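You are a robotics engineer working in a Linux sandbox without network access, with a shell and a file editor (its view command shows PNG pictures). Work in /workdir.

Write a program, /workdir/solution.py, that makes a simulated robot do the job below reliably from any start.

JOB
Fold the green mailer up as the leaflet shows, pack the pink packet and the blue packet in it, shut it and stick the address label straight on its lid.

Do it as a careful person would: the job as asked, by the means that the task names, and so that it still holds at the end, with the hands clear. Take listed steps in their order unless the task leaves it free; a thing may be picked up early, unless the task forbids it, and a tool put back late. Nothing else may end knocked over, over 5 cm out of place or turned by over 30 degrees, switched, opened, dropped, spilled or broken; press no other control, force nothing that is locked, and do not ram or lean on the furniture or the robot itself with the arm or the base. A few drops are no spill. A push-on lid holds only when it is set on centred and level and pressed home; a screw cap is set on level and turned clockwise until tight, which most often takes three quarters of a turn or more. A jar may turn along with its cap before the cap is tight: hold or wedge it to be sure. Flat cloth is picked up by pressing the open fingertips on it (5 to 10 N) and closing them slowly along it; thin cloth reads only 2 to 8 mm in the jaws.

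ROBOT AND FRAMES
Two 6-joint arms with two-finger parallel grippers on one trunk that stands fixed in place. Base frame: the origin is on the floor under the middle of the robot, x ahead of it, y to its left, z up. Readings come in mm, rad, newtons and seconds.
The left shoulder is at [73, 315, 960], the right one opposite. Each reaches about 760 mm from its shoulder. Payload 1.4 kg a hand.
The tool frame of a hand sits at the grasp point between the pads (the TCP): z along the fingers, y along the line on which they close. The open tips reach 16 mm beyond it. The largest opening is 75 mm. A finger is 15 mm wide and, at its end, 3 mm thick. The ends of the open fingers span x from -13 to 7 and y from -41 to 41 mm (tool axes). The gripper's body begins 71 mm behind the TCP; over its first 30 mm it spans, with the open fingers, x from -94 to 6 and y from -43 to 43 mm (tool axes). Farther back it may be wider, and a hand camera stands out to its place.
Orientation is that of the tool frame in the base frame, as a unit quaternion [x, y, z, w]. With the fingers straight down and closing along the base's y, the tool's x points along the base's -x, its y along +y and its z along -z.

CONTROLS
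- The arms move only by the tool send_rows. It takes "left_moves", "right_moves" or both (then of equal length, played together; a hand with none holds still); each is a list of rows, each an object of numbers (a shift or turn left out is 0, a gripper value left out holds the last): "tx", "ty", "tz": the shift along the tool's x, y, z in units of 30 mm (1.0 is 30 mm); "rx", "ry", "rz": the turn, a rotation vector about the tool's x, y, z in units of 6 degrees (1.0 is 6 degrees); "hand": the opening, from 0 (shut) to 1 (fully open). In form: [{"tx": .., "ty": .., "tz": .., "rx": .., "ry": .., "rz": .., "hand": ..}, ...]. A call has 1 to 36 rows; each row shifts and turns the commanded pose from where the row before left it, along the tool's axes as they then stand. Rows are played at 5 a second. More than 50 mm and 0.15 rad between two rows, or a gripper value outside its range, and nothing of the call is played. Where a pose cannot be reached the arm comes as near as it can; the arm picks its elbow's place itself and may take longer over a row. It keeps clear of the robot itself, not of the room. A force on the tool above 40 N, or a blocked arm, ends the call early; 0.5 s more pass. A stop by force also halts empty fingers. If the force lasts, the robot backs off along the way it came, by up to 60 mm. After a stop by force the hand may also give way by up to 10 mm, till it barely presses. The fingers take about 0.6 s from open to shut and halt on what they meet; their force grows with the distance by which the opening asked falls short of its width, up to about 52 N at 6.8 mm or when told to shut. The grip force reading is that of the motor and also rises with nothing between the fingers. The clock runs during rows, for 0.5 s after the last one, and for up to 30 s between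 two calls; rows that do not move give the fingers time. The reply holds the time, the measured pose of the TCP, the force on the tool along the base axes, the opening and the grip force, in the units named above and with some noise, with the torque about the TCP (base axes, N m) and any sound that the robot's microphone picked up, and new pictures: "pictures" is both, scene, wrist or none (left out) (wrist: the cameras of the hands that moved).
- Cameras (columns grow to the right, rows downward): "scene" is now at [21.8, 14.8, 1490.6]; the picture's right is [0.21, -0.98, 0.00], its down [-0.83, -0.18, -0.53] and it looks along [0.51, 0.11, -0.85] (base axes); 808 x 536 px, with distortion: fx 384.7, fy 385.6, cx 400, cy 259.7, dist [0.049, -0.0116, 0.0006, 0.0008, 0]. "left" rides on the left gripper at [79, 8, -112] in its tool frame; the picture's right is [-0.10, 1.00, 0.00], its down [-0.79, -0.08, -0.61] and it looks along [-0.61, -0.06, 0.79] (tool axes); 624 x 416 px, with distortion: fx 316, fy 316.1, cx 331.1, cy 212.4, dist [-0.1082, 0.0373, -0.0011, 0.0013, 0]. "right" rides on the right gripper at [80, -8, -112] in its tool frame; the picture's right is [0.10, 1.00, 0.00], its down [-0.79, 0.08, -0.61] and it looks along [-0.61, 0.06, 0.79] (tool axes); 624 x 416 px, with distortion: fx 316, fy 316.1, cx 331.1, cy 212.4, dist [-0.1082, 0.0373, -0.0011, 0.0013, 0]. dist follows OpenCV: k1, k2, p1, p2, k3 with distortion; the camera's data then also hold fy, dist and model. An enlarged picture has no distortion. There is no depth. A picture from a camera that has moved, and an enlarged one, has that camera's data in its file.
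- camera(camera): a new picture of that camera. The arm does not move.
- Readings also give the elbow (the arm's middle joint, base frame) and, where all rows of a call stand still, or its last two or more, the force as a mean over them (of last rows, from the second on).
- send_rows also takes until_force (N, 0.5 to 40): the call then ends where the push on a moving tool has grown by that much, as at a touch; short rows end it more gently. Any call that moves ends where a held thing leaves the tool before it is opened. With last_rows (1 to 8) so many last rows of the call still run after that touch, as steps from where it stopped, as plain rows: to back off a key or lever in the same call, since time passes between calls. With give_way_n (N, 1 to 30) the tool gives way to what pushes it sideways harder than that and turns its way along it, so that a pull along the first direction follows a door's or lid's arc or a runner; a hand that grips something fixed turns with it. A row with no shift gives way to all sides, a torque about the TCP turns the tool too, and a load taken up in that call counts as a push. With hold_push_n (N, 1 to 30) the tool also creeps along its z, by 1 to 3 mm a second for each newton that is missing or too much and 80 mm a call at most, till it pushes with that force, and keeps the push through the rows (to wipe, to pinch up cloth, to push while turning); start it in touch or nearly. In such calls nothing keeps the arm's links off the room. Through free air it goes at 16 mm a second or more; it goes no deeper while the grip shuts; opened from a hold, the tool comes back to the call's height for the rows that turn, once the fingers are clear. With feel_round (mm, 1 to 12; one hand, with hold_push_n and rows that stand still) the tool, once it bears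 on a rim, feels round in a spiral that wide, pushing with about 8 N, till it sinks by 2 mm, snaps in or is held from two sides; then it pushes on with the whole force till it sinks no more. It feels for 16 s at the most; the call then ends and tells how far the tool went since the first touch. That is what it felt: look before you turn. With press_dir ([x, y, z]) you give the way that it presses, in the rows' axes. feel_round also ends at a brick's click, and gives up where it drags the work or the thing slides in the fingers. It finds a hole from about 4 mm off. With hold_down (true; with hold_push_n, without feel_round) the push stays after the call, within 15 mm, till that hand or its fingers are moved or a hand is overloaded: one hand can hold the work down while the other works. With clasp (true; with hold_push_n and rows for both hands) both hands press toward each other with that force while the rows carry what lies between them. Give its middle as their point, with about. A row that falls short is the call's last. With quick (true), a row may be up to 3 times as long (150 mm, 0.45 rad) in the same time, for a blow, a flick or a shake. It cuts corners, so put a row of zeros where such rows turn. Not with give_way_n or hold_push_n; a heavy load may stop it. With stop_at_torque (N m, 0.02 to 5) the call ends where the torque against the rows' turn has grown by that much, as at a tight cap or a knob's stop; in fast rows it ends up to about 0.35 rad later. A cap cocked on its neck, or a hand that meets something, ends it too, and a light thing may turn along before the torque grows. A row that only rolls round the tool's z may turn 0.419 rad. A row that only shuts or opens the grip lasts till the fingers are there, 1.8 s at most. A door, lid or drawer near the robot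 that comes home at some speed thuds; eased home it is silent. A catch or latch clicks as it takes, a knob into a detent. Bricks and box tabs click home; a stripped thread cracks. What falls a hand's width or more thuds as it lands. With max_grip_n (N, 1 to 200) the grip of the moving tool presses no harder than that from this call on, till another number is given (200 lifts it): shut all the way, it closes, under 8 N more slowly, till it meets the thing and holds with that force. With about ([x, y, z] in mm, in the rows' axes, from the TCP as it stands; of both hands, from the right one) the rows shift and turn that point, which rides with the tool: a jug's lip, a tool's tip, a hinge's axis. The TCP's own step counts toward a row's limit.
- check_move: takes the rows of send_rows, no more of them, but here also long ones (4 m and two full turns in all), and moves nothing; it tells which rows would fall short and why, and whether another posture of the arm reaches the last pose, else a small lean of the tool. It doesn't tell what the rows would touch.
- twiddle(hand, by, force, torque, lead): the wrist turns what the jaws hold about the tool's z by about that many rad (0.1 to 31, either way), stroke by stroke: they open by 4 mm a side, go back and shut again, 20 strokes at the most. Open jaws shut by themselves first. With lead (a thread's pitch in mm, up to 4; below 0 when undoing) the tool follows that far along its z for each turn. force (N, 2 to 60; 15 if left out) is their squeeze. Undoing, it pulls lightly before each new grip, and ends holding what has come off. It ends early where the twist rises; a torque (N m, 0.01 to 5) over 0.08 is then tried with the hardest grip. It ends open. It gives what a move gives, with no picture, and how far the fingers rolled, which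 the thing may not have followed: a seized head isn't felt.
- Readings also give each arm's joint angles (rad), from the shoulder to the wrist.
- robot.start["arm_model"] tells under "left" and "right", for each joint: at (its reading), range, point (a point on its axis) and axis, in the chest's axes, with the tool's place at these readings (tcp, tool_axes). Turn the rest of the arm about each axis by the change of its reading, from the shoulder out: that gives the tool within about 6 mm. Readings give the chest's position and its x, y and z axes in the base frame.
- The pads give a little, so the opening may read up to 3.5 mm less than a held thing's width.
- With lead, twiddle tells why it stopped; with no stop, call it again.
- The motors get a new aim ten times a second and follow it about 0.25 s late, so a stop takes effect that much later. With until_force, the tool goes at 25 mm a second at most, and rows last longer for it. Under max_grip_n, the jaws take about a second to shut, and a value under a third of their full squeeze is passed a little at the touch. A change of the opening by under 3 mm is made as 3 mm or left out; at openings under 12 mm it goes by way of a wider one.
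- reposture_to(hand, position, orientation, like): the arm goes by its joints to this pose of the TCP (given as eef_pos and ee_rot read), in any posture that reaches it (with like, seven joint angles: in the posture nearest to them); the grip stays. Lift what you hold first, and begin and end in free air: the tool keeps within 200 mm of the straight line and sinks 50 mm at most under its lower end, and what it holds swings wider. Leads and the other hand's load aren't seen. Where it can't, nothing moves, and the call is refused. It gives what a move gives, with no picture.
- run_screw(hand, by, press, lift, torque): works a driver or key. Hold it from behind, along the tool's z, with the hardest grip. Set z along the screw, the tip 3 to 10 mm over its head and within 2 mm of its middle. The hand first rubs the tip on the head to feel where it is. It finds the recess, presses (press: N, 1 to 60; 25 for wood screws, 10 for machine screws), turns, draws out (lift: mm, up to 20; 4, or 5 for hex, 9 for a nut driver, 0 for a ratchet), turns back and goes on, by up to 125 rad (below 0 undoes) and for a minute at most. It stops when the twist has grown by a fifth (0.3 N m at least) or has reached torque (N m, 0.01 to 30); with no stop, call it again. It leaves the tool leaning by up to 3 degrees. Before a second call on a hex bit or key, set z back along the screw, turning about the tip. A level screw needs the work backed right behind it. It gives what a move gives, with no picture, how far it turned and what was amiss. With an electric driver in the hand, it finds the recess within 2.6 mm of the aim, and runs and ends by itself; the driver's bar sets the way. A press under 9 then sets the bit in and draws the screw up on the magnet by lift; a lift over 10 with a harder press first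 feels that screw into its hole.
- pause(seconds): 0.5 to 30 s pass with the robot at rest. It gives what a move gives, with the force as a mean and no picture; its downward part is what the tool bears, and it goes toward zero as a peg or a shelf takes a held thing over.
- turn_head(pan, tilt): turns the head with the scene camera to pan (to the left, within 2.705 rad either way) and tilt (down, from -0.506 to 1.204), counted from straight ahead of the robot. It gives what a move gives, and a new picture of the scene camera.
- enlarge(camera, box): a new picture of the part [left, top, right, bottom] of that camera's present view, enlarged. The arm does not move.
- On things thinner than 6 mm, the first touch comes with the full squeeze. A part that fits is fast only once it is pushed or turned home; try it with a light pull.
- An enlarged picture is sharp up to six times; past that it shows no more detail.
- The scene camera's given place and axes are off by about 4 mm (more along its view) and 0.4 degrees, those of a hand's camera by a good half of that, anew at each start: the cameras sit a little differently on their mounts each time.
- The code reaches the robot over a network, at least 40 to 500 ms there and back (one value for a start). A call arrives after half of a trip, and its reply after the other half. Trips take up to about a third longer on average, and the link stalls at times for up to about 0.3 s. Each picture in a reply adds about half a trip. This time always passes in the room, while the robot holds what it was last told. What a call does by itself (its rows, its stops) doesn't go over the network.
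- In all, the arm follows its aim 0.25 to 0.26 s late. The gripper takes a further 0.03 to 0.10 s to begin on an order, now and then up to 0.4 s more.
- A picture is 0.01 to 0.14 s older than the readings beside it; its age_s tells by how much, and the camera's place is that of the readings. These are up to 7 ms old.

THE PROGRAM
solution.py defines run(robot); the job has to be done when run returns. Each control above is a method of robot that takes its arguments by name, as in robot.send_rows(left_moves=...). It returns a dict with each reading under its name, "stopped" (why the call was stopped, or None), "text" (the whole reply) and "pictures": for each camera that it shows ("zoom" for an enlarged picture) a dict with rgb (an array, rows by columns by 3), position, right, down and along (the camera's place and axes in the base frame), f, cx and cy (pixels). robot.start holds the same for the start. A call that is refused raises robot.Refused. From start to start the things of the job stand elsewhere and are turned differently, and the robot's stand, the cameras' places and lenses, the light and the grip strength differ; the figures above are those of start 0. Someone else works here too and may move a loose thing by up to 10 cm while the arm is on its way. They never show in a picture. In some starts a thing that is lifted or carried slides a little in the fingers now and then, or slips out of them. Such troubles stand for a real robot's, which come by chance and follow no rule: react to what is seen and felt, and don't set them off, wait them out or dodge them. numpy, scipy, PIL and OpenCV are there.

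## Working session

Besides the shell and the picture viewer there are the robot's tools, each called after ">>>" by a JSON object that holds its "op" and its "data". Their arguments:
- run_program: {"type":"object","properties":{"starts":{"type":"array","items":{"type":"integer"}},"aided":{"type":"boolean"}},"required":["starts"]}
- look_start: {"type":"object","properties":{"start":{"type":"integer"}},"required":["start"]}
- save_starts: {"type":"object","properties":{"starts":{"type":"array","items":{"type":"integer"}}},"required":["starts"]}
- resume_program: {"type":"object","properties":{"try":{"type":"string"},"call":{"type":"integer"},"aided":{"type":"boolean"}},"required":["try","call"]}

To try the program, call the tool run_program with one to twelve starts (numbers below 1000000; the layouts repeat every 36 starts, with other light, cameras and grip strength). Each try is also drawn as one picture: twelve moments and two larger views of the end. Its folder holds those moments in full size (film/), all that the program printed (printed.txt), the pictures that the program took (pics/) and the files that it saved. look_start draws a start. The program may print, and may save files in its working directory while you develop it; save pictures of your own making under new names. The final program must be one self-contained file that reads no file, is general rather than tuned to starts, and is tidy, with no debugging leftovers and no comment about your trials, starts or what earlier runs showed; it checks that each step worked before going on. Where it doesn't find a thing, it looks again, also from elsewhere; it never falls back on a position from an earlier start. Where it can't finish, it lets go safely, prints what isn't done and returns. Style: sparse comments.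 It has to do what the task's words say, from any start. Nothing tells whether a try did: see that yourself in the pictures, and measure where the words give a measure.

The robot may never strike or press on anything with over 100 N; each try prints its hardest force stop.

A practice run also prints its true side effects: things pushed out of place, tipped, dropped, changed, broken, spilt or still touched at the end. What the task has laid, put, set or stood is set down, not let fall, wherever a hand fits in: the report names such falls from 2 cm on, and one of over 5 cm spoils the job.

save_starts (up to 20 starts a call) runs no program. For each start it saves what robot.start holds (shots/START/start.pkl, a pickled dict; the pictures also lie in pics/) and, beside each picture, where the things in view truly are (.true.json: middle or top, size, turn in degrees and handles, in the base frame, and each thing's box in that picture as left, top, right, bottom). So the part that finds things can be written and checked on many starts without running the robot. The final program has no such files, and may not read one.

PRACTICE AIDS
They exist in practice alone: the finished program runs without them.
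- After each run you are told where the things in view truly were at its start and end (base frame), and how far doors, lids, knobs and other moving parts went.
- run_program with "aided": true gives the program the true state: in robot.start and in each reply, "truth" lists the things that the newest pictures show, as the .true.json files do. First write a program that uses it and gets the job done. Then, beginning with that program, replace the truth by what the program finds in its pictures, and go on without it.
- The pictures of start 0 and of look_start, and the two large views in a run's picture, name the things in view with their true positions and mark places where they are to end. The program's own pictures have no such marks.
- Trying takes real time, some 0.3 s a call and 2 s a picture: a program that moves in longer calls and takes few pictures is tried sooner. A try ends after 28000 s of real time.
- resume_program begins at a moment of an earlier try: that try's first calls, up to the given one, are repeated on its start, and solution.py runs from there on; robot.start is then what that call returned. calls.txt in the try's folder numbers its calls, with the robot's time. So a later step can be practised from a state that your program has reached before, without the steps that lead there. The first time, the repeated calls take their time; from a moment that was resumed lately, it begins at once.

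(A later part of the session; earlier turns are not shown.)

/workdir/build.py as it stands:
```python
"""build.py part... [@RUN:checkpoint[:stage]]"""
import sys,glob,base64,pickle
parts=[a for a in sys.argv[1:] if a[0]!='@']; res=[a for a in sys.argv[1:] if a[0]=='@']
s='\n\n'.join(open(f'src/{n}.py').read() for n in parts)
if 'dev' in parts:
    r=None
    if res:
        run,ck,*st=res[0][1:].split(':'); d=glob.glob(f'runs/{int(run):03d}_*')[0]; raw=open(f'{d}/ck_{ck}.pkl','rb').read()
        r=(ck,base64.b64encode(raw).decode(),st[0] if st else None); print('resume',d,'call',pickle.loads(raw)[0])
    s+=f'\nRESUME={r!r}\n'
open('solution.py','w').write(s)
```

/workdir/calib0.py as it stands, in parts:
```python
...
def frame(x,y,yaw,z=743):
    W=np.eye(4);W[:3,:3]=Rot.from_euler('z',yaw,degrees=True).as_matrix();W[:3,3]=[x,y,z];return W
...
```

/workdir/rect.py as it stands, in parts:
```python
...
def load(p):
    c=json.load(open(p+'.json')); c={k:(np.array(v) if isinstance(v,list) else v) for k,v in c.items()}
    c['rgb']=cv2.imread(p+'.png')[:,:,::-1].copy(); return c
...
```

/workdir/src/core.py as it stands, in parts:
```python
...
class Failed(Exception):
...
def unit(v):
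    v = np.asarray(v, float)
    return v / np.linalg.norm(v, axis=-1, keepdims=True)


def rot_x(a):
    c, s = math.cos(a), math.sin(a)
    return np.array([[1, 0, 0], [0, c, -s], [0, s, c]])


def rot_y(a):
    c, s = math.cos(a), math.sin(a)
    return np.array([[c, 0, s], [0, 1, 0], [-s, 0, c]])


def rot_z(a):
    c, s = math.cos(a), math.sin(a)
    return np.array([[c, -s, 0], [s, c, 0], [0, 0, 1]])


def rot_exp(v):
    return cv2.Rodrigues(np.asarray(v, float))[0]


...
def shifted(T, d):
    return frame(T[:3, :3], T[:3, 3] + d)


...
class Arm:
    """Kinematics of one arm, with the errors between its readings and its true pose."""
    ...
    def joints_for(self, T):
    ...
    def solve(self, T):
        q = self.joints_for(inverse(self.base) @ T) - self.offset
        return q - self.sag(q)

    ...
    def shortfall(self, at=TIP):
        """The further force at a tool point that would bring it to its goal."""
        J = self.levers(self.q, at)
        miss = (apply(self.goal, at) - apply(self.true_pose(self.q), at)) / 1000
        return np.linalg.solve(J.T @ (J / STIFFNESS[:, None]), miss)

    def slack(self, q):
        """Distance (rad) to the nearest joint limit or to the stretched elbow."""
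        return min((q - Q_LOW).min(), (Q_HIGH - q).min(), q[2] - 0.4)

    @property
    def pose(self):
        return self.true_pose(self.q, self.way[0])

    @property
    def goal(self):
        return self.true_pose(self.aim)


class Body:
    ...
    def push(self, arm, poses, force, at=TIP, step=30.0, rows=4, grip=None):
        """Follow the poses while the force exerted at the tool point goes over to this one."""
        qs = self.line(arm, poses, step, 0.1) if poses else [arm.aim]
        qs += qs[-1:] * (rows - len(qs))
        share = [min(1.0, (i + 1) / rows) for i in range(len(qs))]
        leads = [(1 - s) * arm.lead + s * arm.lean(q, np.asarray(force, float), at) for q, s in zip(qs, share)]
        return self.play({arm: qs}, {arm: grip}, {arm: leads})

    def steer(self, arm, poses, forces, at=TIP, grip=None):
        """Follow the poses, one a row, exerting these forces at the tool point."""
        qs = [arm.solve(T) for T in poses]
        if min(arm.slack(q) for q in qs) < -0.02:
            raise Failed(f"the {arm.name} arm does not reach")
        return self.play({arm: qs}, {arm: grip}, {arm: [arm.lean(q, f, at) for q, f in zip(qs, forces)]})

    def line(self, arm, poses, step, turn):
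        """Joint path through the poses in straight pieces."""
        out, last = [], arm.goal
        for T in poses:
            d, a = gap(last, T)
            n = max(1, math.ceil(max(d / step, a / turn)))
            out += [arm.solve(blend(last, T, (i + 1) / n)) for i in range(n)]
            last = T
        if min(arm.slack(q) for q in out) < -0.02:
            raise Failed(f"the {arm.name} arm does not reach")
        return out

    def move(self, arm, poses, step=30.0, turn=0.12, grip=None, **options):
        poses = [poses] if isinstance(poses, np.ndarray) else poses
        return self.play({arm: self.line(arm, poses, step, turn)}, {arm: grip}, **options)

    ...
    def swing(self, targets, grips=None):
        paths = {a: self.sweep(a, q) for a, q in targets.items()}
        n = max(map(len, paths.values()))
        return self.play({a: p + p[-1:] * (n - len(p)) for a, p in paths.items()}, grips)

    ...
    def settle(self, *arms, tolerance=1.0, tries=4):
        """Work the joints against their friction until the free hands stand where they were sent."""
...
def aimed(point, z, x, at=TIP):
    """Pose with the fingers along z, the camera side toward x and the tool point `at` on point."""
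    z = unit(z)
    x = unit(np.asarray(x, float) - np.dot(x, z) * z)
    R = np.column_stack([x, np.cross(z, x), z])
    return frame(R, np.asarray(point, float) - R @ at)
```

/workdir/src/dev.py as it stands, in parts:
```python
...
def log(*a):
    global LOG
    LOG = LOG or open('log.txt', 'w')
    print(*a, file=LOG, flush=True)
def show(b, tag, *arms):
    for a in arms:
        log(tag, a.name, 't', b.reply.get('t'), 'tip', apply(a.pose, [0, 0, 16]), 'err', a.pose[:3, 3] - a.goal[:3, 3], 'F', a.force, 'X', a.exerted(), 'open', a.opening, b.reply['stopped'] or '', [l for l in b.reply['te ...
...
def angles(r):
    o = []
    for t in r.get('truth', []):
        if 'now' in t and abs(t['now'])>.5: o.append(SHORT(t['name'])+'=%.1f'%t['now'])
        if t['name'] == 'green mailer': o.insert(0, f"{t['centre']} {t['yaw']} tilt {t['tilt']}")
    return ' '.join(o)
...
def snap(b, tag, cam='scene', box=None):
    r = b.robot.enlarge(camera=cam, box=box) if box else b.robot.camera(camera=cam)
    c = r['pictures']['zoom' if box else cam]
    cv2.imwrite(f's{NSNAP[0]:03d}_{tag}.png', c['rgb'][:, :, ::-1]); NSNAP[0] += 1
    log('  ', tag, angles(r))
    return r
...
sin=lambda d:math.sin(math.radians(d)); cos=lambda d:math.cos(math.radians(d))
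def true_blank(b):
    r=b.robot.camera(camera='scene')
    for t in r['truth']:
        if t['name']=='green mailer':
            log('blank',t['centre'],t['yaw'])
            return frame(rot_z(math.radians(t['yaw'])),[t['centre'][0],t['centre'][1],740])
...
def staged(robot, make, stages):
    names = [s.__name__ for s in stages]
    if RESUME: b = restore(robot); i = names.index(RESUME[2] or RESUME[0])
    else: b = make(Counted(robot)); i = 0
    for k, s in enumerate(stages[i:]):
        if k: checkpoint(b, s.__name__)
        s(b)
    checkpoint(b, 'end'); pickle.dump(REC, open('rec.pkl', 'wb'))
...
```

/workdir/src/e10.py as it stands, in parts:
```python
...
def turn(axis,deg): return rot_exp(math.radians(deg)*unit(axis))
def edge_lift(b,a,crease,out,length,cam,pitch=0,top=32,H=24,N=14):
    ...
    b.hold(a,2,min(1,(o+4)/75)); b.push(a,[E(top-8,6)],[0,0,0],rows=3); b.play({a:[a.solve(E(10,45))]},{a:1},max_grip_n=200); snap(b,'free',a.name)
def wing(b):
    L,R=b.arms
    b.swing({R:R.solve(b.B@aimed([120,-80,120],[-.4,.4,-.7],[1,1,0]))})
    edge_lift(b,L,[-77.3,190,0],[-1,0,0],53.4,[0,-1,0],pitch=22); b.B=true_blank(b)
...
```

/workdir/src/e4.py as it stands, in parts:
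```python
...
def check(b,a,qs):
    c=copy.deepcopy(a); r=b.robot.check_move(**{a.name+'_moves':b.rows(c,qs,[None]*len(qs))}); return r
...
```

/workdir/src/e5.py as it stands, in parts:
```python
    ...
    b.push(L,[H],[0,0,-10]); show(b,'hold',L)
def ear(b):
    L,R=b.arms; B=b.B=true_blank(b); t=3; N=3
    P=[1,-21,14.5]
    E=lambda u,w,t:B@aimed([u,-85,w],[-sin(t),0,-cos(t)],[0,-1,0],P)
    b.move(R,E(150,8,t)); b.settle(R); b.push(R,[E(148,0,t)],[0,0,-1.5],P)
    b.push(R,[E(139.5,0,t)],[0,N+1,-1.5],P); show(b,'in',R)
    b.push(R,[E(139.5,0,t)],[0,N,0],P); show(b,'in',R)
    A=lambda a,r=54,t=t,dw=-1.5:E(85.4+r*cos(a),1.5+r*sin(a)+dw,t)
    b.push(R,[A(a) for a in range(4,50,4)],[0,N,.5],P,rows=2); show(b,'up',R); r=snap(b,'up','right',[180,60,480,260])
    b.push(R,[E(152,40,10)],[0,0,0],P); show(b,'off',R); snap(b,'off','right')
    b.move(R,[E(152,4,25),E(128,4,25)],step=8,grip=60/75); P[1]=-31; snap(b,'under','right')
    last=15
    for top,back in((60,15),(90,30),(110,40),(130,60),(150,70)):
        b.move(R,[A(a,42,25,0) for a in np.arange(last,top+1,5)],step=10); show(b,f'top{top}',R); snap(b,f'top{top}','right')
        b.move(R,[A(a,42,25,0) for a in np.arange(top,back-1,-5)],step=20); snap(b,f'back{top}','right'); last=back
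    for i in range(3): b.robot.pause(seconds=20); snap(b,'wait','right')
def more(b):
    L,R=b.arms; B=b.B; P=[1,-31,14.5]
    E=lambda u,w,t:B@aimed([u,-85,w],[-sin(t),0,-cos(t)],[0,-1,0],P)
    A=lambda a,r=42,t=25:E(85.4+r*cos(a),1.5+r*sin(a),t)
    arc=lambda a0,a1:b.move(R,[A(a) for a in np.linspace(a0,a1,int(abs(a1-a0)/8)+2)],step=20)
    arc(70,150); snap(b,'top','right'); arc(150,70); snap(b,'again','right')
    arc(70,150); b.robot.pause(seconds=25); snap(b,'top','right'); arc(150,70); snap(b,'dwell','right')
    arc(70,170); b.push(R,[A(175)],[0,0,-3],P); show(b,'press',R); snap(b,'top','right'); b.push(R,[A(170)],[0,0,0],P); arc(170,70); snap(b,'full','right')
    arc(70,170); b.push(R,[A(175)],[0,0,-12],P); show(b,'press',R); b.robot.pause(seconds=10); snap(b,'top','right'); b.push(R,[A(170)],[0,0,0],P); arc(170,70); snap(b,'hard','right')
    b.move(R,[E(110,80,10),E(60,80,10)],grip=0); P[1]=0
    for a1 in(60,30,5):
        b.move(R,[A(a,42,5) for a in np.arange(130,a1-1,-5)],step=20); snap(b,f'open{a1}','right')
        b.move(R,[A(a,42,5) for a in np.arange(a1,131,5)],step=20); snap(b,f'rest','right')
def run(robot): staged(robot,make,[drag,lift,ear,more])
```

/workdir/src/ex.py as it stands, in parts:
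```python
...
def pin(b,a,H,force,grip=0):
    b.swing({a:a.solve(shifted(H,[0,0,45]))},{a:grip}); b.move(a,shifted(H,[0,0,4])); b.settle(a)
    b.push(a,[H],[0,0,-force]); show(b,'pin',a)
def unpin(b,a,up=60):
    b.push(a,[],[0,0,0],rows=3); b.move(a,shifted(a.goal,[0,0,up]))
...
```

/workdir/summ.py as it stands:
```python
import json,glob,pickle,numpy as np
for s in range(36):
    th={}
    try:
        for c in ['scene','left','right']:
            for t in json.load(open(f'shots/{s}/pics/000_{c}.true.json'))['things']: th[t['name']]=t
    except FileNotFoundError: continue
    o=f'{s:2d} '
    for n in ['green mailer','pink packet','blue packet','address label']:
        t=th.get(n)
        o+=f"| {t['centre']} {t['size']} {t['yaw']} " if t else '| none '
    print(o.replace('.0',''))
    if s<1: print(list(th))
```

View /workdir/start0/pics/000_scene.png

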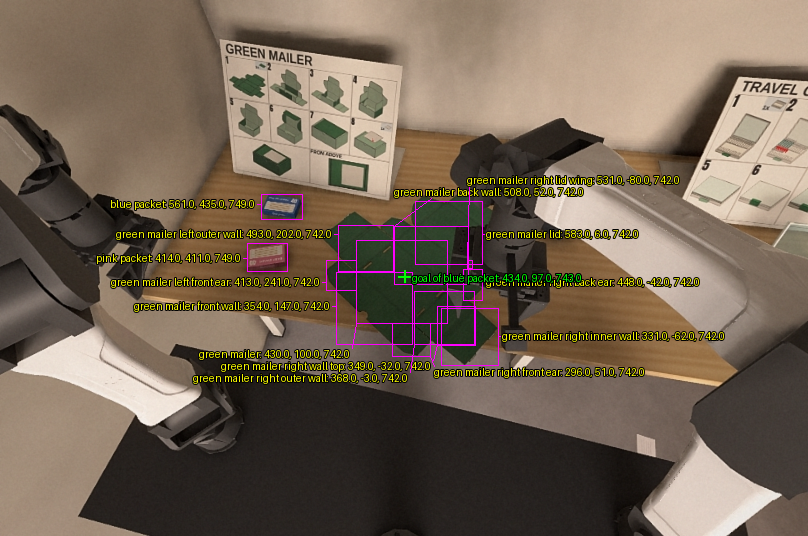

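```bash
cd /workdir && ls pics runs/002_start1 runs/004_start0 runs/005_start25 | head -60; python3 summ.py; cat calib0.py fit25.py gen_cal.py
```

```text
pics:

runs/002_start1:
pics

runs/004_start0:
calls.txt
film.png
pics
printed.txt
solution.py

runs/005_start25:
calls.txt
film.png
log.pkl
log.txt
printed.txt
solution.py
 0 | [430, 100, 742] [176, 118, 3] -122 | [414, 411, 749] [82, 50, 18] 113 | [561, 435, 749] [82, 50, 18] -86 | [653, -192, 815] [100, 92, 0] -121 
['green mailer', 'pink packet', 'green mailer inside', 'blue packet', 'address label', 'green mailer right inner wall', 'green mailer right wall top', 'green mailer right front ear', 'green mailer right outer wall', 'green mailer right back ear', 'green mailer front wall', 'green mailer back wall', 'green mailer right lid wing', 'green mailer left front ear', 'green mailer lid', 'green mailer left outer wall']
 1 | [377, -92, 741] [176, 118, 3] -89 | [364, 213, 749] [82, 50, 18] -16 | [454, 333, 749] [82, 50, 18] 12 | [414, -404, 815] [100, 92, 0] -73 
 2 | [411, -113, 741] [176, 118, 3] -120 | [587, 105, 749] [82, 50, 18] 84 | [511, 258, 749] [82, 50, 18] 47 | [604, -450, 815] [100, 92, 0] -104 
 3 | [419, -120, 742] [176, 118, 3] -89 | [240, 92, 749] [82, 50, 18] 17 | [358, 181, 749] [82, 50, 18] -41 | [419, -448, 815] [100, 92, 0] -70 
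 4 | [508, -123, 742] [176, 118, 3] 8 | [577, 227, 749] [82, 50, 18] -63 | [428, 245, 749] [82, 50, 18] -33 | [441, -462, 815] [100, 92, 0] -72 
 5 | [364, -8, 742] [176, 118, 3] -2 | [286, 386, 749] [82, 50, 18] 111 | [451, 397, 749] [82, 50, 18] -107 | [395, -253, 815] [100, 92, 0] -109 
 6 | [439, 66, 742] [176, 118, 3] -87 | [293, 384, 749] [82, 50, 18] 34 | [441, 268, 752] [82, 50, 18] -117 | [540, -277, 815] [100, 92, 0] -57 
 7 | [484, -113, 742] [176, 118, 3] -120 | [351, 186, 749] [82, 50, 18] 98 | [498, 286, 749] [82, 50, 18] -90 | [427, -411, 815] [100, 92, 0] -98 
 8 | [350, -8, 741] [176, 118, 3] -91 | [356, 340, 749] [82, 50, 18] 138 | [517, 209, 749] [82, 50, 18] -39 | [591, -331, 815] [100, 92, 0] -93 
 9 | [321, -78, 741] [176, 118, 3] -73 | [318, 300, 749] [82, 50, 18] -88 | [428, 393, 749] [82, 50, 18] -37 | [453, -270, 815] [100, 92, 0] -115 
10 | [396, -167, 742] [176, 118, 3] 30 | [372, 278, 749] [82, 50, 18] -53 | [493, 213, 749] [82, 50, 18] -2 | [415, -412, 815] [100, 92, 0] -71 
11 | [291, -127, 741] [176, 118, 3] -124 | [425, 162, 749] [82, 50, 18] -113 | [298, 149, 749] [82, 50, 18] 90 | [215, -498, 815] [100, 92, 0] -83 
12 | [393, -107, 741] [176, 118, 3] -57 | [340, 386, 749] [82, 50, 18] 166 | [467, 262, 749] [82, 50, 18] -14 | [540, -362, 815] [100, 92, 0] -64 
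13 | [262, 51, 741] [176, 118, 3] -90 | [260, 275, 752] [82, 50, 18] 151 | [402, 276, 749] [82, 50, 18] -61 | [490, -376, 815] [100, 92, 0] -70 
14 | [402, -167, 741] [176, 118, 3] -131 | [444, 182, 749] [82, 50, 18] -141 | [542, 79, 749] [82, 50, 18] -20 | [424, -445, 815] [100, 92, 0] -135 
15 | [414, -119, 742] [176, 118, 3] 53 | [300, 194, 749] [82, 50, 18] 147 | [453, 172, 749] [82, 50, 18] -168 | [555, -394, 815] [100, 92, 0] -60 
16 | [422, 19, 741] [176, 118, 3] -101 | [418, 415, 749] [82, 50, 18] -9 | [523, 308, 749] [82, 50, 18] -142 | [390, -309, 815] [100, 92, 0] -78 
17 | [441, 16, 742] [176, 118, 3] 132 | [265, 335, 749] [82, 50, 18] -41 | [391, 377, 749] [82, 50, 18] 142 | [431, -332, 815] [100, 92, 0] -67 
18 | [437, 10, 742] [176, 118, 3] 1 | [276, 454, 749] [82, 50, 18] 28 | [403, 393, 749] [82, 50, 18] 63 | [455, -195, 815] [100, 92, 0] -95 
19 | [478, -121, 742] [176, 118, 3] 3 | [407, 319, 749] [82, 50, 18] -148 | [544, 274, 749] [82, 50, 18] -17 | [436, -360, 815] [100, 92, 0] -90 
20 | [292, 103, 742] [176, 118, 3] -93 | [502, 311, 749] [82, 50, 18] -19 | [245, 272, 752] [82, 50, 18] -2 | [327, -263, 815] [100, 92, 0] -113 
21 | [555, -184, 742] [176, 118, 3] 38 | [433, 166, 749] [82, 50, 18] -124 | [454, 323, 749] [82, 50, 18] 146 | [636, -414, 815] [100, 92, 0] -119 
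22 | [258, -178, 741] [176, 118, 3] -97 | [263, 212, 749] [82, 50, 18] -2 | [482, 59, 749] [82, 50, 18] 129 | [331, -516, 815] [100, 92, 0] -100 
23 | [412, -130, 741] [176, 118, 3] -128 | [411, 222, 749] [82, 50, 18] 30 | [531, 218, 749] [82, 50, 18] 109 | [544, -412, 815] [100, 92, 0] -113 
24 | [436, -132, 741] [176, 118, 3] -105 | [416, 154, 749] [82, 50, 18] 43 | [543, 253, 749] [82, 50, 18] 24 | [624, -416, 815] [100, 92, 0] -122 
25 | [390, -9, 742] [176, 118, 3] -90 | [367, 291, 749] [82, 50, 18] -114 | [596, 221, 749] [82, 50, 18] 99 | [543, -362, 815] [100, 92, 0] -86 
26 | [477, -65, 741] [176, 118, 3] -118 | [556, 313, 749] [82, 50, 18] 113 | [649, 197, 749] [82, 50, 18] -134 | [544, -396, 815] [100, 92, 0] -82 
27 | [535, -111, 742] [176, 118, 3] 85 | [475, 291, 749] [82, 50, 18] 174 | [516, 187, 749] [82, 50, 18] -34 | [389, -369, 815] [100, 92, 0] -124 
28 | [376, 46, 741] [176, 118, 3] -101 | [546, 224, 749] [82, 50, 18] 124 | [393, 351, 749] [82, 50, 18] -81 | [507, -321, 815] [100, 92, 0] -119 
29 | [466, -84, 741] [176, 118, 3] -117 | [374, 210, 749] [82, 50, 18] -122 | [562, 274, 749] [82, 50, 18] -114 | [440, -447, 815] [100, 92, 0] -71 
30 | [384, -34, 742] [176, 118, 3] 133 | [333, 243, 749] [82, 50, 18] 161 | [494, 350, 749] [82, 50, 18] -51 | [523, -282, 815] [100, 92, 0] -130 
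31 | [408, 77, 741] [176, 118, 3] -127 | [470, 357, 749] [82, 50, 18] 62 | [572, 190, 752] [82, 50, 18] -88 | [466, -357, 815] [100, 92, 0] -72 
32 | [431, -192, 742] [176, 118, 3] 30 | [280, 202, 749] [82, 50, 18] -103 | [328, 321, 749] [82, 50, 18] 37 | [401, -422, 815] [100, 92, 0] -69 
33 | [397, 99, 742] [176, 118, 3] -124 | [346, 318, 749] [82, 50, 18] 11 | [521, 385, 749] [82, 50, 18] -151 | [403, -238, 815] [100, 92, 0] -99 
34 | [450, 72, 742] [176, 118, 3] -129 | [327, 400, 749] [82, 50, 18] 59 | [487, 391, 749] [82, 50, 18] 136 | [394, -340, 815] [100, 92, 0] -71 
35 | [446, -103, 742] [176, 118, 3] -125 | [461, 283, 749] [82, 50, 18] -135 | [608, 197, 749] [82, 50, 18] -55 | [456, -352, 815] [100, 92, 0] -121 
import cv2,json,pickle,glob,numpy as np,sys
from rect import load,project
from scipy.spatial.transform import Rotation as Rot
from scipy.optimize import least_squares
np.set_printoptions(precision=2,suppress=True,linewidth=160)
half=[(10.5,-122.2),(85.4,-122.2),(85.4,-120.5),(115.3,-118.2),(139.5,-104.4),(139.5,-65.5),(136,-62.7),None,(140,-60.1),(152,-60.1),(152,-56.1),(219.1,-53),(219.1,-44),None,(219.1,-18),(219.1,18),None,(219.1,44),(219.1,53),(152,56.1),(152,60.1),(140,60.1),None,(136,62.9),(139.5,65.7),(139.5,104.2),(115.3,117.9),(92,119.6),None,(93.7,130.8),(104,138.4),(117,152.8),(130.7,173.5),(130.7,211.6),(77.3,229.6),(77.3,236.4),(72,236.4),(72,271.5),(70.2,279.8),(65.8,286.9),(59,291.8),(50.5,293.4),(0,293.4)]
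segs=[(a,b) for a,b in zip(half,half[1:]) if a and b]
for v0 in(18.7,-43.3):
    q=[(79.3,v0),(79.3,v0+24.6),(84.1,v0+24.6),(84.1,v0)]
    segs+=[(q[i],q[(i+1)%4]) for i in range(4)]
segs+=[((-b[0],b[1]),(-a[0],a[1])) for a,b in segs]
PT=[];NR=[];ID=[]
for i,(a,b) in enumerate(segs):
    a=np.array(a);b=np.array(b);L=np.linalg.norm(b-a);t=(b-a)/L;n=max(1,int(L/3))
    for k in range(n): PT.append(a+(b-a)*(k+.5)/n); NR.append([t[1],-t[0]]); ID.append(i)
PT=np.c_[np.array(PT),np.zeros(len(PT))];NR=np.c_[np.array(NR),np.zeros(len(NR))];ID=np.array(ID)
def green(rgb):
    f=cv2.GaussianBlur(rgb.astype(np.float32),(0,0),.6)
    return f[...,1]-np.maximum(f[...,0],f[...,2]),f
def moved(c,x,piv):
    R=Rot.from_rotvec(x[3:]).as_matrix(); d=dict(c)
    d['position']=piv+R@(c['position']-piv)+x[:3]
    for k in('right','down','along'): d[k]=R@c[k]
    return d
def ortho(c):
    A=np.array([c['right'],c['down'],c['along']]); U,_,V=np.linalg.svd(A); A=U@V
    c['right'],c['down'],c['along']=A; return c
def fingermask(c):
    m=np.zeros(c['rgb'].shape[:2],np.uint8)
    if m.shape[0]==416: cv2.fillPoly(m,[np.array([(315,155),(345,155),(375,215),(425,280),(440,325),(530,335),(530,416),(170,416),(175,305),(230,300),(245,255),(290,205)])],1)
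    return m
def fit(c,W,piv,ranges=(45,30,20,12,8,5,3,3)):
    g,f=green(c['rgb']); m=fingermask(c); h,w=g.shape
    P=PT@W[:3,:3].T+W[:3,3]; N=NR@W[:3,:3].T
    x=np.zeros(6)
    for rg in ranges:
        d=moved(c,x,piv); z=(P-d['position'])@d['along']
        p=project(d,P); T=np.cross([0,0,1],N); t=project(d,P+T)-p; t/=np.linalg.norm(t,axis=1)[:,None]; n=np.c_[t[:,1],-t[:,0]]
        n*=np.sign(np.sum(n*(project(d,P+N)-p),1))[:,None]
        rr=np.linalg.norm(P-d['position'],axis=1)/np.maximum(z,1e-3)
        ok=(z>20)&(rr<1.8)&(p[:,0]>3)&(p[:,0]<w-4)&(p[:,1]>3)&(p[:,1]<h-4)
        s=np.arange(-rg-2,rg+2.01,.5); q=(p[:,None]+n[:,None]*s[None,:,None]).astype(np.float32)
        G=cv2.remap(g,q[...,0],q[...,1],cv2.INTER_LINEAR,borderMode=cv2.BORDER_REPLICATE); M=cv2.remap(m,q[...,0],q[...,1],cv2.INTER_NEAREST)
        lev=np.median(g[g>8]); Gc=np.clip(G,0,lev)/lev
        D=Gc[:,:-4]-Gc[:,4:]; D[M[:,2:-2]>0]=0; sc=s[2:-2]
        k=np.argmax(D*(1-.3*np.abs(sc)/rg),1); i=np.arange(len(k)); ok&=D[i,k]>.4
        ww=np.where(np.abs(sc[None]-sc[k][:,None])<=1.5,np.maximum(D,0),0); off=(ww*sc).sum(1)/np.maximum(ww.sum(1),1e-6)
        tgt=(p+n*off[:,None])[ok]; nn=n[ok]; Pk=P[ok]
        fn=lambda x:np.r_[np.sum((project(moved(c,x,piv),Pk)-tgt)*nn,1),x[:3]/30,x[3:]/.2]
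        s_=least_squares(fn,x,loss='cauchy',f_scale=max(.7,rg/5),x_scale=[1,1,1,.005,.005,.005]); x=s_.x
    res=fn(x)[:-6]
    return x,res,np.where(ok)[0],s_.jac
def frame(x,y,yaw,z=743):
    W=np.eye(4);W[:3,:3]=Rot.from_euler('z',yaw,degrees=True).as_matrix();W[:3,3]=[x,y,z];return W
def pose(r,h):
    T=np.eye(4); T[:3,:3]=Rot.from_quat(r[h+'_ee_rot']).as_matrix(); T[:3,3]=r[h+'_eef_pos']; return T
if __name__=='__main__':
    d='runs/005_start25'; log=pickle.load(open(d+'/log.pkl','rb')); W=frame(390,-8.6,-90)
    c=ortho(load(d+'/pics/004_zoom')); x,res,ok,J=fit(c,W,W[:3,3],(15,8,5,3,3)); print('scene',x[:3],np.degrees(x[3:]),np.median(abs(res)))
    print([ (int(i),round(float(np.median(res[ID[ok]==i])),1)) for i in np.unique(ID[ok]) if abs(np.median(res[ID[ok]==i]))>.5])
    out=[]
    for f in sorted(glob.glob(d+'/pics/*.png')):
        n,h=f.split('/')[-1][:-4].split('_'); n=int(n)
        if h not in('left','right') or n==0: continue
        c=ortho(load(f[:-4])); k=[i for i,l in enumerate(log) if i and h in l['pictures'] and np.allclose(l['pictures'][h]['position'],c['position'])][0]; r=log[k-1]; T=pose(r,h)
        x,res,ok,J=fit(c,W,T[:3,3]); 
        print(n,h,x[:3],np.degrees(x[3:]),'tool',np.degrees(T[:3,:3].T@x[3:]),len(res),np.round(np.median(abs(res)),2),np.array(r[h+'_joint angles']))
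        out.append((h,r,x,J))
        im=c['rgb'][:,:,::-1].copy(); dd=moved(c,x,T[:3,3])
        for p in project(dd,(PT@W[:3,:3].T+W[:3,3])[ok]): cv2.circle(im,tuple(np.round(p).astype(int).tolist()),1,(0,0,255))
        cv2.imwrite(f'tmp/f{n:03d}.png',im)
    pickle.dump(out,open('tmp/cal.pkl','wb'))
exec(open('src/core.py').read())
import pickle
np.set_printoptions(precision=2,suppress=True,linewidth=160)
data=pickle.load(open('tmp/cal2.pkl','rb')); out={}
for h in('left','right'):
    a=Arm(h); D=[d for d in data[25] if d[0]==h]
    def res(p):
        a.offset=p[:6]; a.base=nudge(p[6:12],a.shoulder); a.mount=nudge(p[12:18],[79,0,-112]); o=[]
        for _,r,x,J,qc,qp,_,_ in D:
            q=np.array(r[h+'_joint angles'])[[0,1,3,4,5,6]]; T0=frame(Rotation.from_quat(r[h+'_ee_rot']).as_matrix(),r[h+'_eef_pos'])
            M=nudge(x,T0[:3,3])@T0; T=a.true_pose(q,np.sign(qc-qp)[0])@a.mount
            o+=[(T[:3,3]-M[:3,3])/.6,rot_log(T[:3,:3]@M[:3,:3].T)/.002]
        return np.concatenate(o+[p/np.r_[.02,.02,.02,.07,.07,.07,6,6,6,.02,.02,.02,2,2,2,.005,.005,.005]])
    s=least_squares(res,np.zeros(18),x_scale='jac'); p=s.x; e=res(p)[:-18].reshape(-1,6)
    print(h,e.std(0)*[.6,.6,.6,.115,.115,.115],np.degrees(p[:6]),p[6:9],np.degrees(p[9:12]),p[12:15],np.degrees(p[15:]))
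    out[h]=p.tolist()
    q=np.array([.4,.5,1.7,.3,1.1,-.7]); print(a.solve(a.true_pose(q))-q)
open('src/cal25.py','w').write(f'''CAL={out}
def preset(b):
    for a in b.arms:
        p=np.array(CAL[a.name]); a.offset=p[:6]; a.base=nudge(p[6:12],a.shoulder); a.mount=nudge(p[12:18],[79,0,-112])
''')
import numpy as np,pickle
from kin import *
from calib0 import PT,frame,project,fingermask
DOWN=np.diag([-1.,1,-1])
def P(p,yaw=0,pitch=0,roll=0):
    T=np.eye(4); T[:3,:3]=Rot.from_euler('ZYX',[yaw,-pitch,roll],degrees=True).as_matrix()@DOWN; T[:3,3]=p; return T
rng=np.random.default_rng(0); W=frame(390,-9,-90); Q=PT@W[:3,:3].T+W[:3,3]
m=fingermask({'rgb':np.zeros((416,624,3))})
out=[]
while len(out)<50:
    T=P([rng.uniform(230,560),rng.uniform(-120,260),rng.uniform(830,950)],rng.uniform(-150,70),rng.uniform(-25,45),rng.uniform(-45,45))
    q,e=ik('left',T)
    if e>.1 or (q<LO+.15).any() or (q>HI-.15).any() or abs(q[4]-1.57)>1.1: continue
    R=T[:3,:3]; c=dict(position=T[:3,3]+R@[79,8,-112],right=R@[-.1,1,0],down=R@[-.79,-.08,-.61],along=R@[-.61,-.06,.79],f=316,cx=331,cy=212)
    p=project(c,Q); ok=((Q-c['position'])@c['along']>0)&(p>5).all(1)&(p<[618,410]).all(1); ok[ok]=m[p[ok,1].astype(int),p[ok,0].astype(int)]==0
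    if ok.mean()<.5 or c['position'][2]<840: continue
    out.append(q)
out=np.array(out); order=[0]
while len(order)<len(out):
    d=np.linalg.norm((out-out[order[-1]])*[2,2,2,1,1,1],axis=1); d[order]=99; order.append(d.argmin())
print(np.round(out[order],3).tolist()); print(out.min(0),out.max(0))
open('tmp/calq.txt','w').write(str(np.round(out[order],3).tolist()))
```

```bash
cd /workdir && ls -la runs/002_start1/pics runs/004_start0/pics; cat shots/25/pics/000_scene.true.json | python3 -c "
import json,sys
d=json.load(sys.stdin)
for k,v in d.items():
    if k!='things': print(k,v)
for t in d['things']: print(t)
" | cut -c1-420
```

```text
runs/002_start1/pics:
total 660
drwxr-xr-x 2 agent agent   4096 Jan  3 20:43 .
drwxr-xr-x 3 agent agent   4096 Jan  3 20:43 ..
-rw-r--r-- 1 agent agent 664088 Jan  1  1970 000_scene.png

runs/004_start0/pics:
total 636
drwxr-xr-x 2 agent agent   4096 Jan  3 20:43 .
drwxr-xr-x 3 agent agent   4096 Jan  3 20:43 ..
-rw-r--r-- 1 agent agent 642841 Jan  1  1970 003_zoom.png
time_s 0.0
{'name': 'green mailer', 'centre': [390.0, -9.0, 742.0], 'size': [176.0, 118.0, 3.0], 'yaw': -90.0, 'tilt': 0, 'foot_top_z': [740.0, 743.0], 'box': [354, 268, 437, 320]}
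{'name': 'pink packet', 'centre': [367.0, 291.0, 749.0], 'size': [82.0, 50.0, 18.0], 'yaw': -114.0, 'tilt': 0, 'foot_top_z': [740.0, 758.0], 'box': [231, 294, 279, 326]}
{'name': 'green mailer inside', 'top': [394.0, -9.0, 743.0], 'size': [132.0, 91.0], 'yaw': -90.0}
{'name': 'blue packet', 'centre': [596.0, 221.0, 749.0], 'size': [82.0, 50.0, 18.0], 'yaw': 99.0, 'tilt': 0, 'foot_top_z': [740.0, 758.0], 'box': [304, 223, 312, 230]}
{'name': 'address label', 'centre': [543.0, -362.0, 815.0], 'size': [100.0, 92.0, 0.0], 'yaw': -86.0, 'tilt': 0, 'foot_top_z': [814.0, 816.0], 'box': [519, 195, 575, 230]}
{'name': 'green mailer right front ear', 'centre': [301.0, -120.0, 742.0], 'handles': [[305.0, -141.0, 742.0]], 'moves': 'turns', 'axis': [-1.0, 0.0, 0.0], 'pivot': [299.0, -94.0, 742.0], 'now': -0.0, 'shut_open': [90.0, 0.0], 'box': [435, 315, 464, 343]}
{'name': 'green mailer right outer wall', 'centre': [390.0, -129.0, 742.0], 'moves': 'turns', 'axis': [-1.0, 0.0, 0.0], 'pivot': [390.0, -97.0, 742.0], 'now': 0.0, 'shut_open': [90.0, 0.0], 'box': [431, 265, 467, 316]}
{'name': 'green mailer right wall top', 'centre': [390.0, -163.0, 742.0], 'moves': 'turns', 'axis': [-1.0, 0.0, 0.0], 'pivot': [390.0, -160.0, 742.0], 'now': -0.0, 'shut_open': [90.0, 0.0], 'box': [459, 267, 468, 313]}
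{'name': 'green mailer right inner wall', 'centre': [390.0, -198.0, 742.0], 'handles': [[390.0, -221.0, 742.0]], 'moves': 'turns', 'axis': [-1.0, 0.0, 0.0], 'pivot': [390.0, -167.0, 742.0], 'now': -0.0, 'shut_open': [90.0, 0.0], 'box': [462, 267, 497, 313]}
{'name': 'green mailer front wall', 'centre': [300.0, -9.0, 742.0], 'moves': 'turns', 'axis': [0.0, 1.0, 0.0], 'pivot': [331.0, -9.0, 742.0], 'now': -0.0, 'shut_open': [90.0, 0.0], 'box': [355, 315, 439, 349]}
{'name': 'green mailer left front ear', 'centre': [301.0, 102.0, 742.0], 'handles': [[305.0, 123.0, 742.0]], 'moves': 'turns', 'axis': [1.0, 0.0, 0.0], 'pivot': [299.0, 76.0, 742.0], 'now': 0.0, 'shut_open': [90.0, 0.0], 'box': [329, 321, 356, 348]}
{'name': 'green mailer right back ear', 'centre': [479.0, -120.0, 742.0], 'handles': [[475.0, -140.0, 742.0]], 'moves': 'turns', 'axis': [-1.0, 0.0, 0.0], 'pivot': [481.0, -93.0, 742.0], 'now': -0.0, 'shut_open': [90.0, 0.0], 'box': [427, 246, 453, 267]}
{'name': 'green mailer left wall top', 'centre': [390.0, 146.0, 742.0], 'moves': 'turns', 'axis': [1.0, 0.0, 0.0], 'pivot': [390.0, 143.0, 742.0], 'now': -0.0, 'shut_open': [90.0, 0.0], 'box': [321, 273, 327, 320]}
{'name': 'green mailer left outer wall', 'centre': [390.0, 111.0, 742.0], 'moves': 'turns', 'axis': [1.0, 0.0, 0.0], 'pivot': [390.0, 80.0, 742.0], 'now': 0.0, 'shut_open': [90.0, 0.0], 'box': [324, 271, 355, 322]}
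{'name': 'green mailer left inner wall', 'centre': [390.0, 181.0, 742.0], 'handles': [[390.0, 204.0, 742.0]], 'moves': 'turns', 'axis': [1.0, 0.0, 0.0], 'pivot': [390.0, 150.0, 742.0], 'now': -0.0, 'shut_open': [90.0, 0.0], 'box': [292, 273, 324, 320]}
{'name': 'green mailer back wall', 'centre': [481.0, -8.0, 742.0], 'moves': 'turns', 'axis': [0.0, -1.0, 0.0], 'pivot': [449.0, -9.0, 742.0], 'now': -0.1, 'shut_open': [90.0, 0.0], 'box': [356, 244, 431, 271]}
```

View /workdir/runs/004_start0/pics/003_zoom.png

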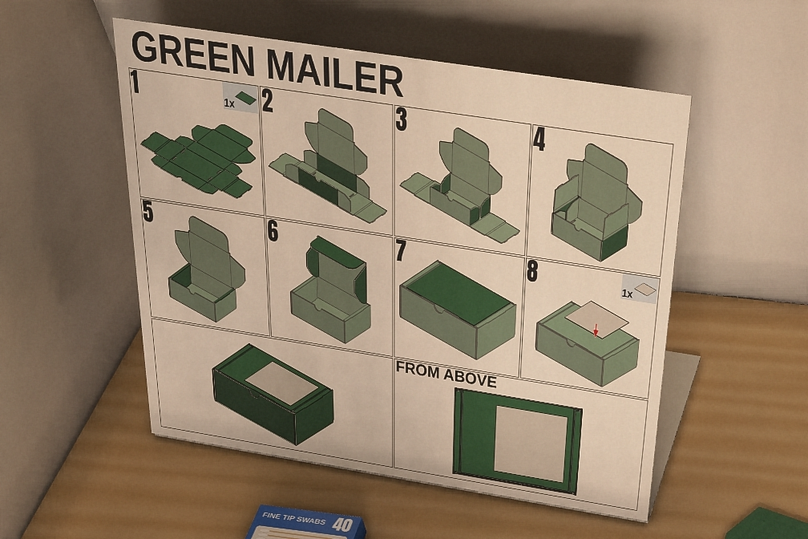

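View /workdir/runs/036_start25/film.png

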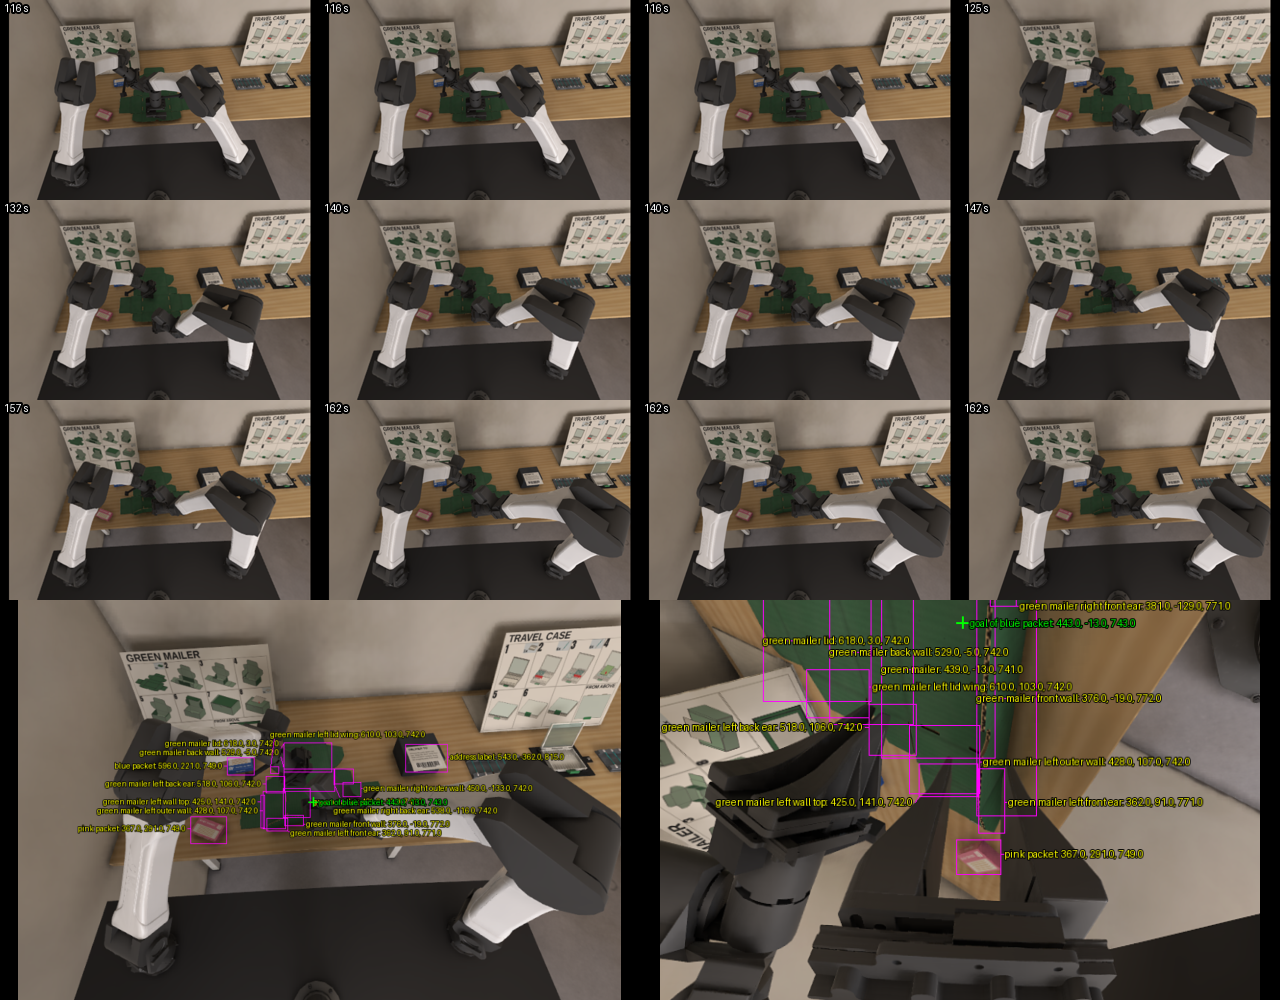

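```bash
cd /workdir && python3 - <<'E'
s=open('src/e10.py').read()
head=s[:s.index('def wing(b)')]
open('src/ex.py','a').write(head)
open('src/e11.py','w').write('''def ear(b):
    L,R=b.arms
    b.swing({R:R.solve(b.B@aimed([120,-80,120],[-.4,.4,-.7],[1,1,0]))})
    edge_lift(b,L,[-85.4,90,0],[-1,0,0],54.1,[0,-1,0],pitch=10,top=40); b.B=true_blank(b)
def back(b):
    L,R=b.arms; B=b.B; b.angles={('back ear',-1):20}
    pin(b,R,B@aimed([5,-42,3],[-sin(52)*.75,sin(52)*.66,-cos(52)],[.66,.75,0]),18)
    el=32; o=50; yaw=5
    z=np.array([cos(el)*cos(yaw),cos(el)*sin(yaw),-sin(el)])
    R0=aimed([0,0,0],z,[0,-1,0])[:3,:3]; s=-np.sign(R0[2,1]); P=np.array([1,s*o/2,14.5])
    def Fk(th,u,rho=68,below=1.5,roll=None):
        Rm=turn(z,min(th,112) if roll is None else roll)@R0
        p=np.array([u,59,1.5])+turn([1,0,0],th)@[0,rho,-below]
        return B@frame(Rm,p-Rm@P)
    def G(u,v,w,roll): Rm=turn(z,roll)@R0; return B@frame(Rm,np.array([u,v,w])-Rm@P)
    b.swing({L:L.solve(G(-155,100,60,0))},{L:o/75}); b.move(L,G(-150,100,7,0)); b.settle(L); show(b,'before',L)
    b.move(L,[G(-128,100,7,0),G(-112,104,11,5)],step=3); b.angles={'back':6,('back ear',-1):25}; show(b,'in',L); snap(b,'in','left')
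    b.move(L,[G(-95,110,20,12),Fk(25,-72)],step=5,turn=.04); b.angles={'back':25,('back ear',-1):30}; show(b,'in2',L); snap(b,'in2','left')
    a0=25; F=np.array([0,0.5,1.]); M=lambda a:.44*a+5; W=lambda a:B[:3,:3]@rot_x(math.radians(a))
    for a1 in(45,70,95,120,140,140):
        an=np.linspace(a0,a1,6)[1:]
        b.steer(L,[Fk(a,-68) for a in an],[W(a)@(F*M(a)/M(a0)) for a in an],P)
        F=F*M(a1)/M(a0)+.6*W(a1).T@L.shortfall(P); F=np.clip(F,[-2,-5,0],[2,2,9]); a0=a1; log('F',F)
        b.angles={'back':a1,('back ear',-1):max(0,32*cos(a1))}; show(b,'arc%d'%a1,L); snap(b,'arc%d'%a1)
    b.robot.pause(seconds=30); snap(b,'dwell')
    b.push(L,[Fk(a,-68) for a in(130,120,110,100,90,80,75)],[0,0,0],P,rows=7); b.angles['back']=82
    T=Fk(75,-68); b.move(L,shifted(T,-70*T[:3,2])); show(b,'out',L); snap(b,'out'); unpin(b,R); snap(b,'free'); b.B=true_blank(b)
def run(robot): staged(robot,make,[ear,back])
''')
E
python3 build.py core blank dev cal25 ex e11 @28:edge:ear && python3 dry.py in2 arc95 arc140
```

```text
resume runs/028_start25 call 5
nudged: slackR=0.33(3) table=56(l.finger+1) plate=54(r.body) hands=88(body/body) slackL=0.63(4) [l.finger+1~(back ear, -1):-2]
down: slackL=0.56(3) table=57(l.finger+1) plate=54(r.body) [l.finger+1~(back ear, -1):-2] [l.finger-1~back:-0]
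shut: slackL=0.62(4) table=60(l.finger+1) plate=54(r.body) [l.finger+1~(back ear, -1):-2] [l.finger-1~(back ear, -1):-1]Traceback (most recent call last):
  File "/workdir/dry.py", line 92, in <module>
    try: G['run'](Fake())
         ~~~~~~~~^^^^^^^^
  File "<string>", line 538, in run
  File "<string>", line 451, in staged
  File "<string>", line 514, in ear
  File "<string>", line 507, in edge_lift
  File "<string>", line 262, in push
  File "<string>", line 284, in line
sol.Failed: the left arm does not reach
```

```bash
cd /workdir && python3 - <<'E'
s=open('src/core.py').read()
s=s.replace('''        if min(arm.slack(q) for q in qs) < -0.02:
            raise Failed(f"the {arm.name} arm does not reach")
''','''        arm.check(qs)
''').replace('''        if min(arm.slack(q) for q in out) < -0.02:
            raise Failed(f"the {arm.name} arm does not reach")
        return out
''','''        return arm.check(out)
''').replace('''    @property
    def pose(self):''','''    def check(self, qs):
        worst = min(qs, key=self.slack)
        if self.slack(worst) < -0.02:
            raise Failed(f"the {self.name} arm does not reach (joints {np.round(worst, 2).tolist()})")
        return qs

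    @property
    def pose(self):''')
open('src/core.py','w').write(s)
E
python3 build.py core blank dev cal25 ex e11 @28:edge:ear && python3 dry.py in2 arc95 arc140 2>&1 | tail -1
```

```text
resume runs/028_start25 call 5
sol.Failed: the left arm does not reach (joints [0.51, 1.47, 0.25, 1.42, 1.92, 0.51])
```

```bash
cd /workdir && cat > tmp/scan.py <<'E'
exec(open('src/core.py').read()); sin=lambda d:math.sin(math.radians(d)); cos=lambda d:math.cos(math.radians(d))
UP=np.array([0,0,1.])
def turn(axis,deg): return rot_exp(math.radians(deg)*unit(axis))
def sl(a,B,crease,out,length,cam,pitch,top):
    out=np.array(out,float); crease=np.array(crease,float); axis=np.cross(out,UP)
    R0=aimed([0,0,0],-UP,cam)[:3,:3]@rot_y(-math.radians(pitch)); s=np.sign(R0[:,1]@out)
    o=min(72,length+10); x=1+min(4,pitch/4); IN=np.array([x,-s*(o/2+1),14.5])
    def pose(t,p,at): Rm=turn(axis,t)@R0; return B@frame(Rm,p-Rm@at)
    return min(a.slack(a.joints_for(pose(t,crease+out*(length-4-o)+UP*3,IN))) for t in np.linspace(-8,top,6))
for X,Y,yaw in((420,-10,-90),(420,60,-90),(380,-10,-90),(420,-10,-70),(420,-10,-110)):
  B=frame(rot_z(math.radians(yaw)),[X,Y,740])
  for n in('left','right'):
    a=Arm(n); print(X,Y,yaw,n,' '.join('%d:%.2f'%(p,sl(a,B,[-85.4,85,0],[-1,0,0],54,[0,-1,0],p,35)) for p in(0,10,20,25,30,35,40)))
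E
python3 tmp/scan.py
```

```text
420 -10 -90 left 0:-0.19 10:-0.16 20:-0.16 25:0.35 30:0.60 35:0.72 40:0.69
420 -10 -90 right 0:-0.16 10:-0.16 20:-0.16 25:-0.16 30:-0.16 35:-0.16 40:0.25
420 60 -90 left 0:-0.16 10:0.01 20:0.59 25:0.79 30:0.78 35:0.75 40:0.73
420 60 -90 right 0:-0.16 10:-0.16 20:-0.16 25:-0.16 30:-0.16 35:-0.16 40:-0.16
380 -10 -90 left 0:-0.21 10:-0.16 20:0.37 25:0.55 30:0.73 35:0.71 40:0.67
380 -10 -90 right 0:-0.16 10:-0.16 20:-0.16 25:-0.16 30:0.09 35:0.39 40:0.57
420 -10 -70 left 0:-0.31 10:-0.23 20:-0.16 25:0.08 30:0.25 35:0.40 40:0.54
420 -10 -70 right 0:-0.16 10:-0.16 20:-0.16 25:-0.16 30:0.32 35:0.57 40:0.75
420 -10 -110 left 0:-0.16 10:-0.16 20:0.15 25:0.52 30:0.76 35:0.84 40:0.85
420 -10 -110 right 0:-0.16 10:-0.16 20:-0.16 25:-0.16 30:-0.16 35:-0.16 40:-0.16
```

```bash
cd /workdir && sed -i 's/\[-85.4,90,0\],\[-1,0,0\],54.1,\[0,-1,0\],pitch=10,top=40/[-85.4,84,0],[-1,0,0],54.1,[0,-1,0],pitch=28,top=37/' src/e11.py && python3 build.py core blank dev cal25 ex e11 @28:edge:ear && python3 dry.py in2 arc95 arc140 2>&1 | tail -20
```

```text
resume runs/028_start25 call 5
nudged: slackR=0.33(3) table=44(l.finger+1) plate=54(r.body) hands=88(body/body) slackL=0.76(4) [l.finger+1~(back ear, -1):-2]
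down: slackL=1.05(4) table=45(l.finger+1) plate=54(r.body) hands=167(camera/finger-1) [l.finger+1~(back ear, -1):-2] [l.finger-1~back:-0]
shut: slackL=1.05(4) table=48(l.finger+1) plate=54(r.body) hands=167(camera/finger-1) [l.finger+1~(back ear, -1):-2] [l.finger-1~(back ear, -1):-1]
up: slackL=0.41(3) table=43(l.finger-1) plate=54(r.body) hands=85(motor/finger+1)
== back: slackL=0.41(3) table=23(l.finger-1) plate=54(r.body) hands=85(motor/finger+1)
pin: slackR=0.35(3) table=19(r.finger+1) plate=12(r.fore) hands=56(camera/body) [r.finger+1~front:-0] [r.finger-1~front:4]
before: slackL=0.56(5) table=15(l.finger+1) plate=12(r.fore) hands=73(camera/body) [r.finger+1~front:-0] [r.finger-1~front:4]
in: slackL=0.56(5) table=15(l.finger+1) plate=12(r.fore) hands=137(camera/finger-1) [l.finger+1~(back ear, -1):2] [r.finger+1~front:-0] [r.finger-1~front:4]
in2: slackL=0.58(5) table=19(r.finger+1) plate=12(r.fore) hands=114(camera/finger-1) [l.finger+1~back:-3] [l.finger+1~lid:-4] [l.finger+1~(back ear, -1):-2] [l.finger+1~(wing, -1):-4] [r.finger+1~front:-0] [r.finger-1~front:4]
arc45: slackL=0.60(5) table=19(r.finger+1) plate=12(r.fore) hands=104(finger-1/finger-1) [l.finger+1~back:-1] [l.finger+1~lid:-6] [l.finger+1~(back ear, -1):1] [l.finger+1~(wing, -1):-7] [r.finger+1~front:-0] [r.finger-1~front:4]
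arc70: slackL=0.60(5) table=19(r.finger+1) plate=12(r.fore) hands=91(finger-1/finger-1) [l.finger+1~back:-1] [l.finger+1~lid:-6] [l.finger+1~(back ear, -1):4] [l.finger+1~(wing, -1):-16] [l.body~(wing, -1):-2] [r.finger+1~front:-0] [r.finger-1~front:4]
arc95: slackL=0.60(5) table=19(r.finger+1) plate=12(r.fore) hands=84(finger-1/finger-1) [l.finger+1~back:0] [l.finger+1~lid:-3] [l.finger+1~tuck:1] [l.finger+1~(wing, -1):-3] [l.body~(wing, -1):-17] [r.finger+1~front:-0] [r.finger-1~front:4]
arc120: slackL=0.61(5) table=19(r.finger+1) plate=12(r.fore) hands=67(finger-1/body) [l.finger+1~back:-0] [l.finger+1~lid:-0] [l.finger+1~(wing, -1):1] [l.body~(wing, -1):-14] [r.finger+1~front:-0] [r.finger-1~front:4]
arc140: slackL=0.62(5) table=15(l.camera) plate=12(r.fore) hands=58(finger-1/body) [l.finger+1~back:-1] [l.finger+1~lid:-1] [l.finger+1~(wing, -1):-0] [l.finger-1~lid:1] [l.finger-1~(wing, -1):-3] [l.body~(wing, -1):-5] [r.finger+1~front:-0] [r.finger-1~front:4] [r.body~lid:4] [r.camera~(wing, 1):-18] [r.bracket~(wing, 1):2]
arc140: slackL=0.64(5) table=15(l.camera) plate=12(r.fore) hands=58(finger-1/body) [l.finger+1~back:-1] [l.finger+1~lid:-1] [l.finger+1~(wing, -1):-0] [l.finger-1~lid:1] [l.finger-1~(wing, -1):-3] [l.body~(wing, -1):-5] [r.finger+1~front:-0] [r.finger-1~front:4] [r.body~lid:4] [r.camera~(wing, 1):-18] [r.bracket~(wing, 1):2]
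out: slackL=0.59(5) table=19(r.finger+1) plate=12(r.fore) hands=61(finger-1/body) [l.finger+1~(wing, -1):-2] [r.finger+1~front:-0] [r.finger-1~front:4]
== end: slackR=0.39(4) table=19(r.finger+1) plate=12(r.fore) hands=119(finger-1/finger+1) [l.finger+1~(wing, -1):-2]
```

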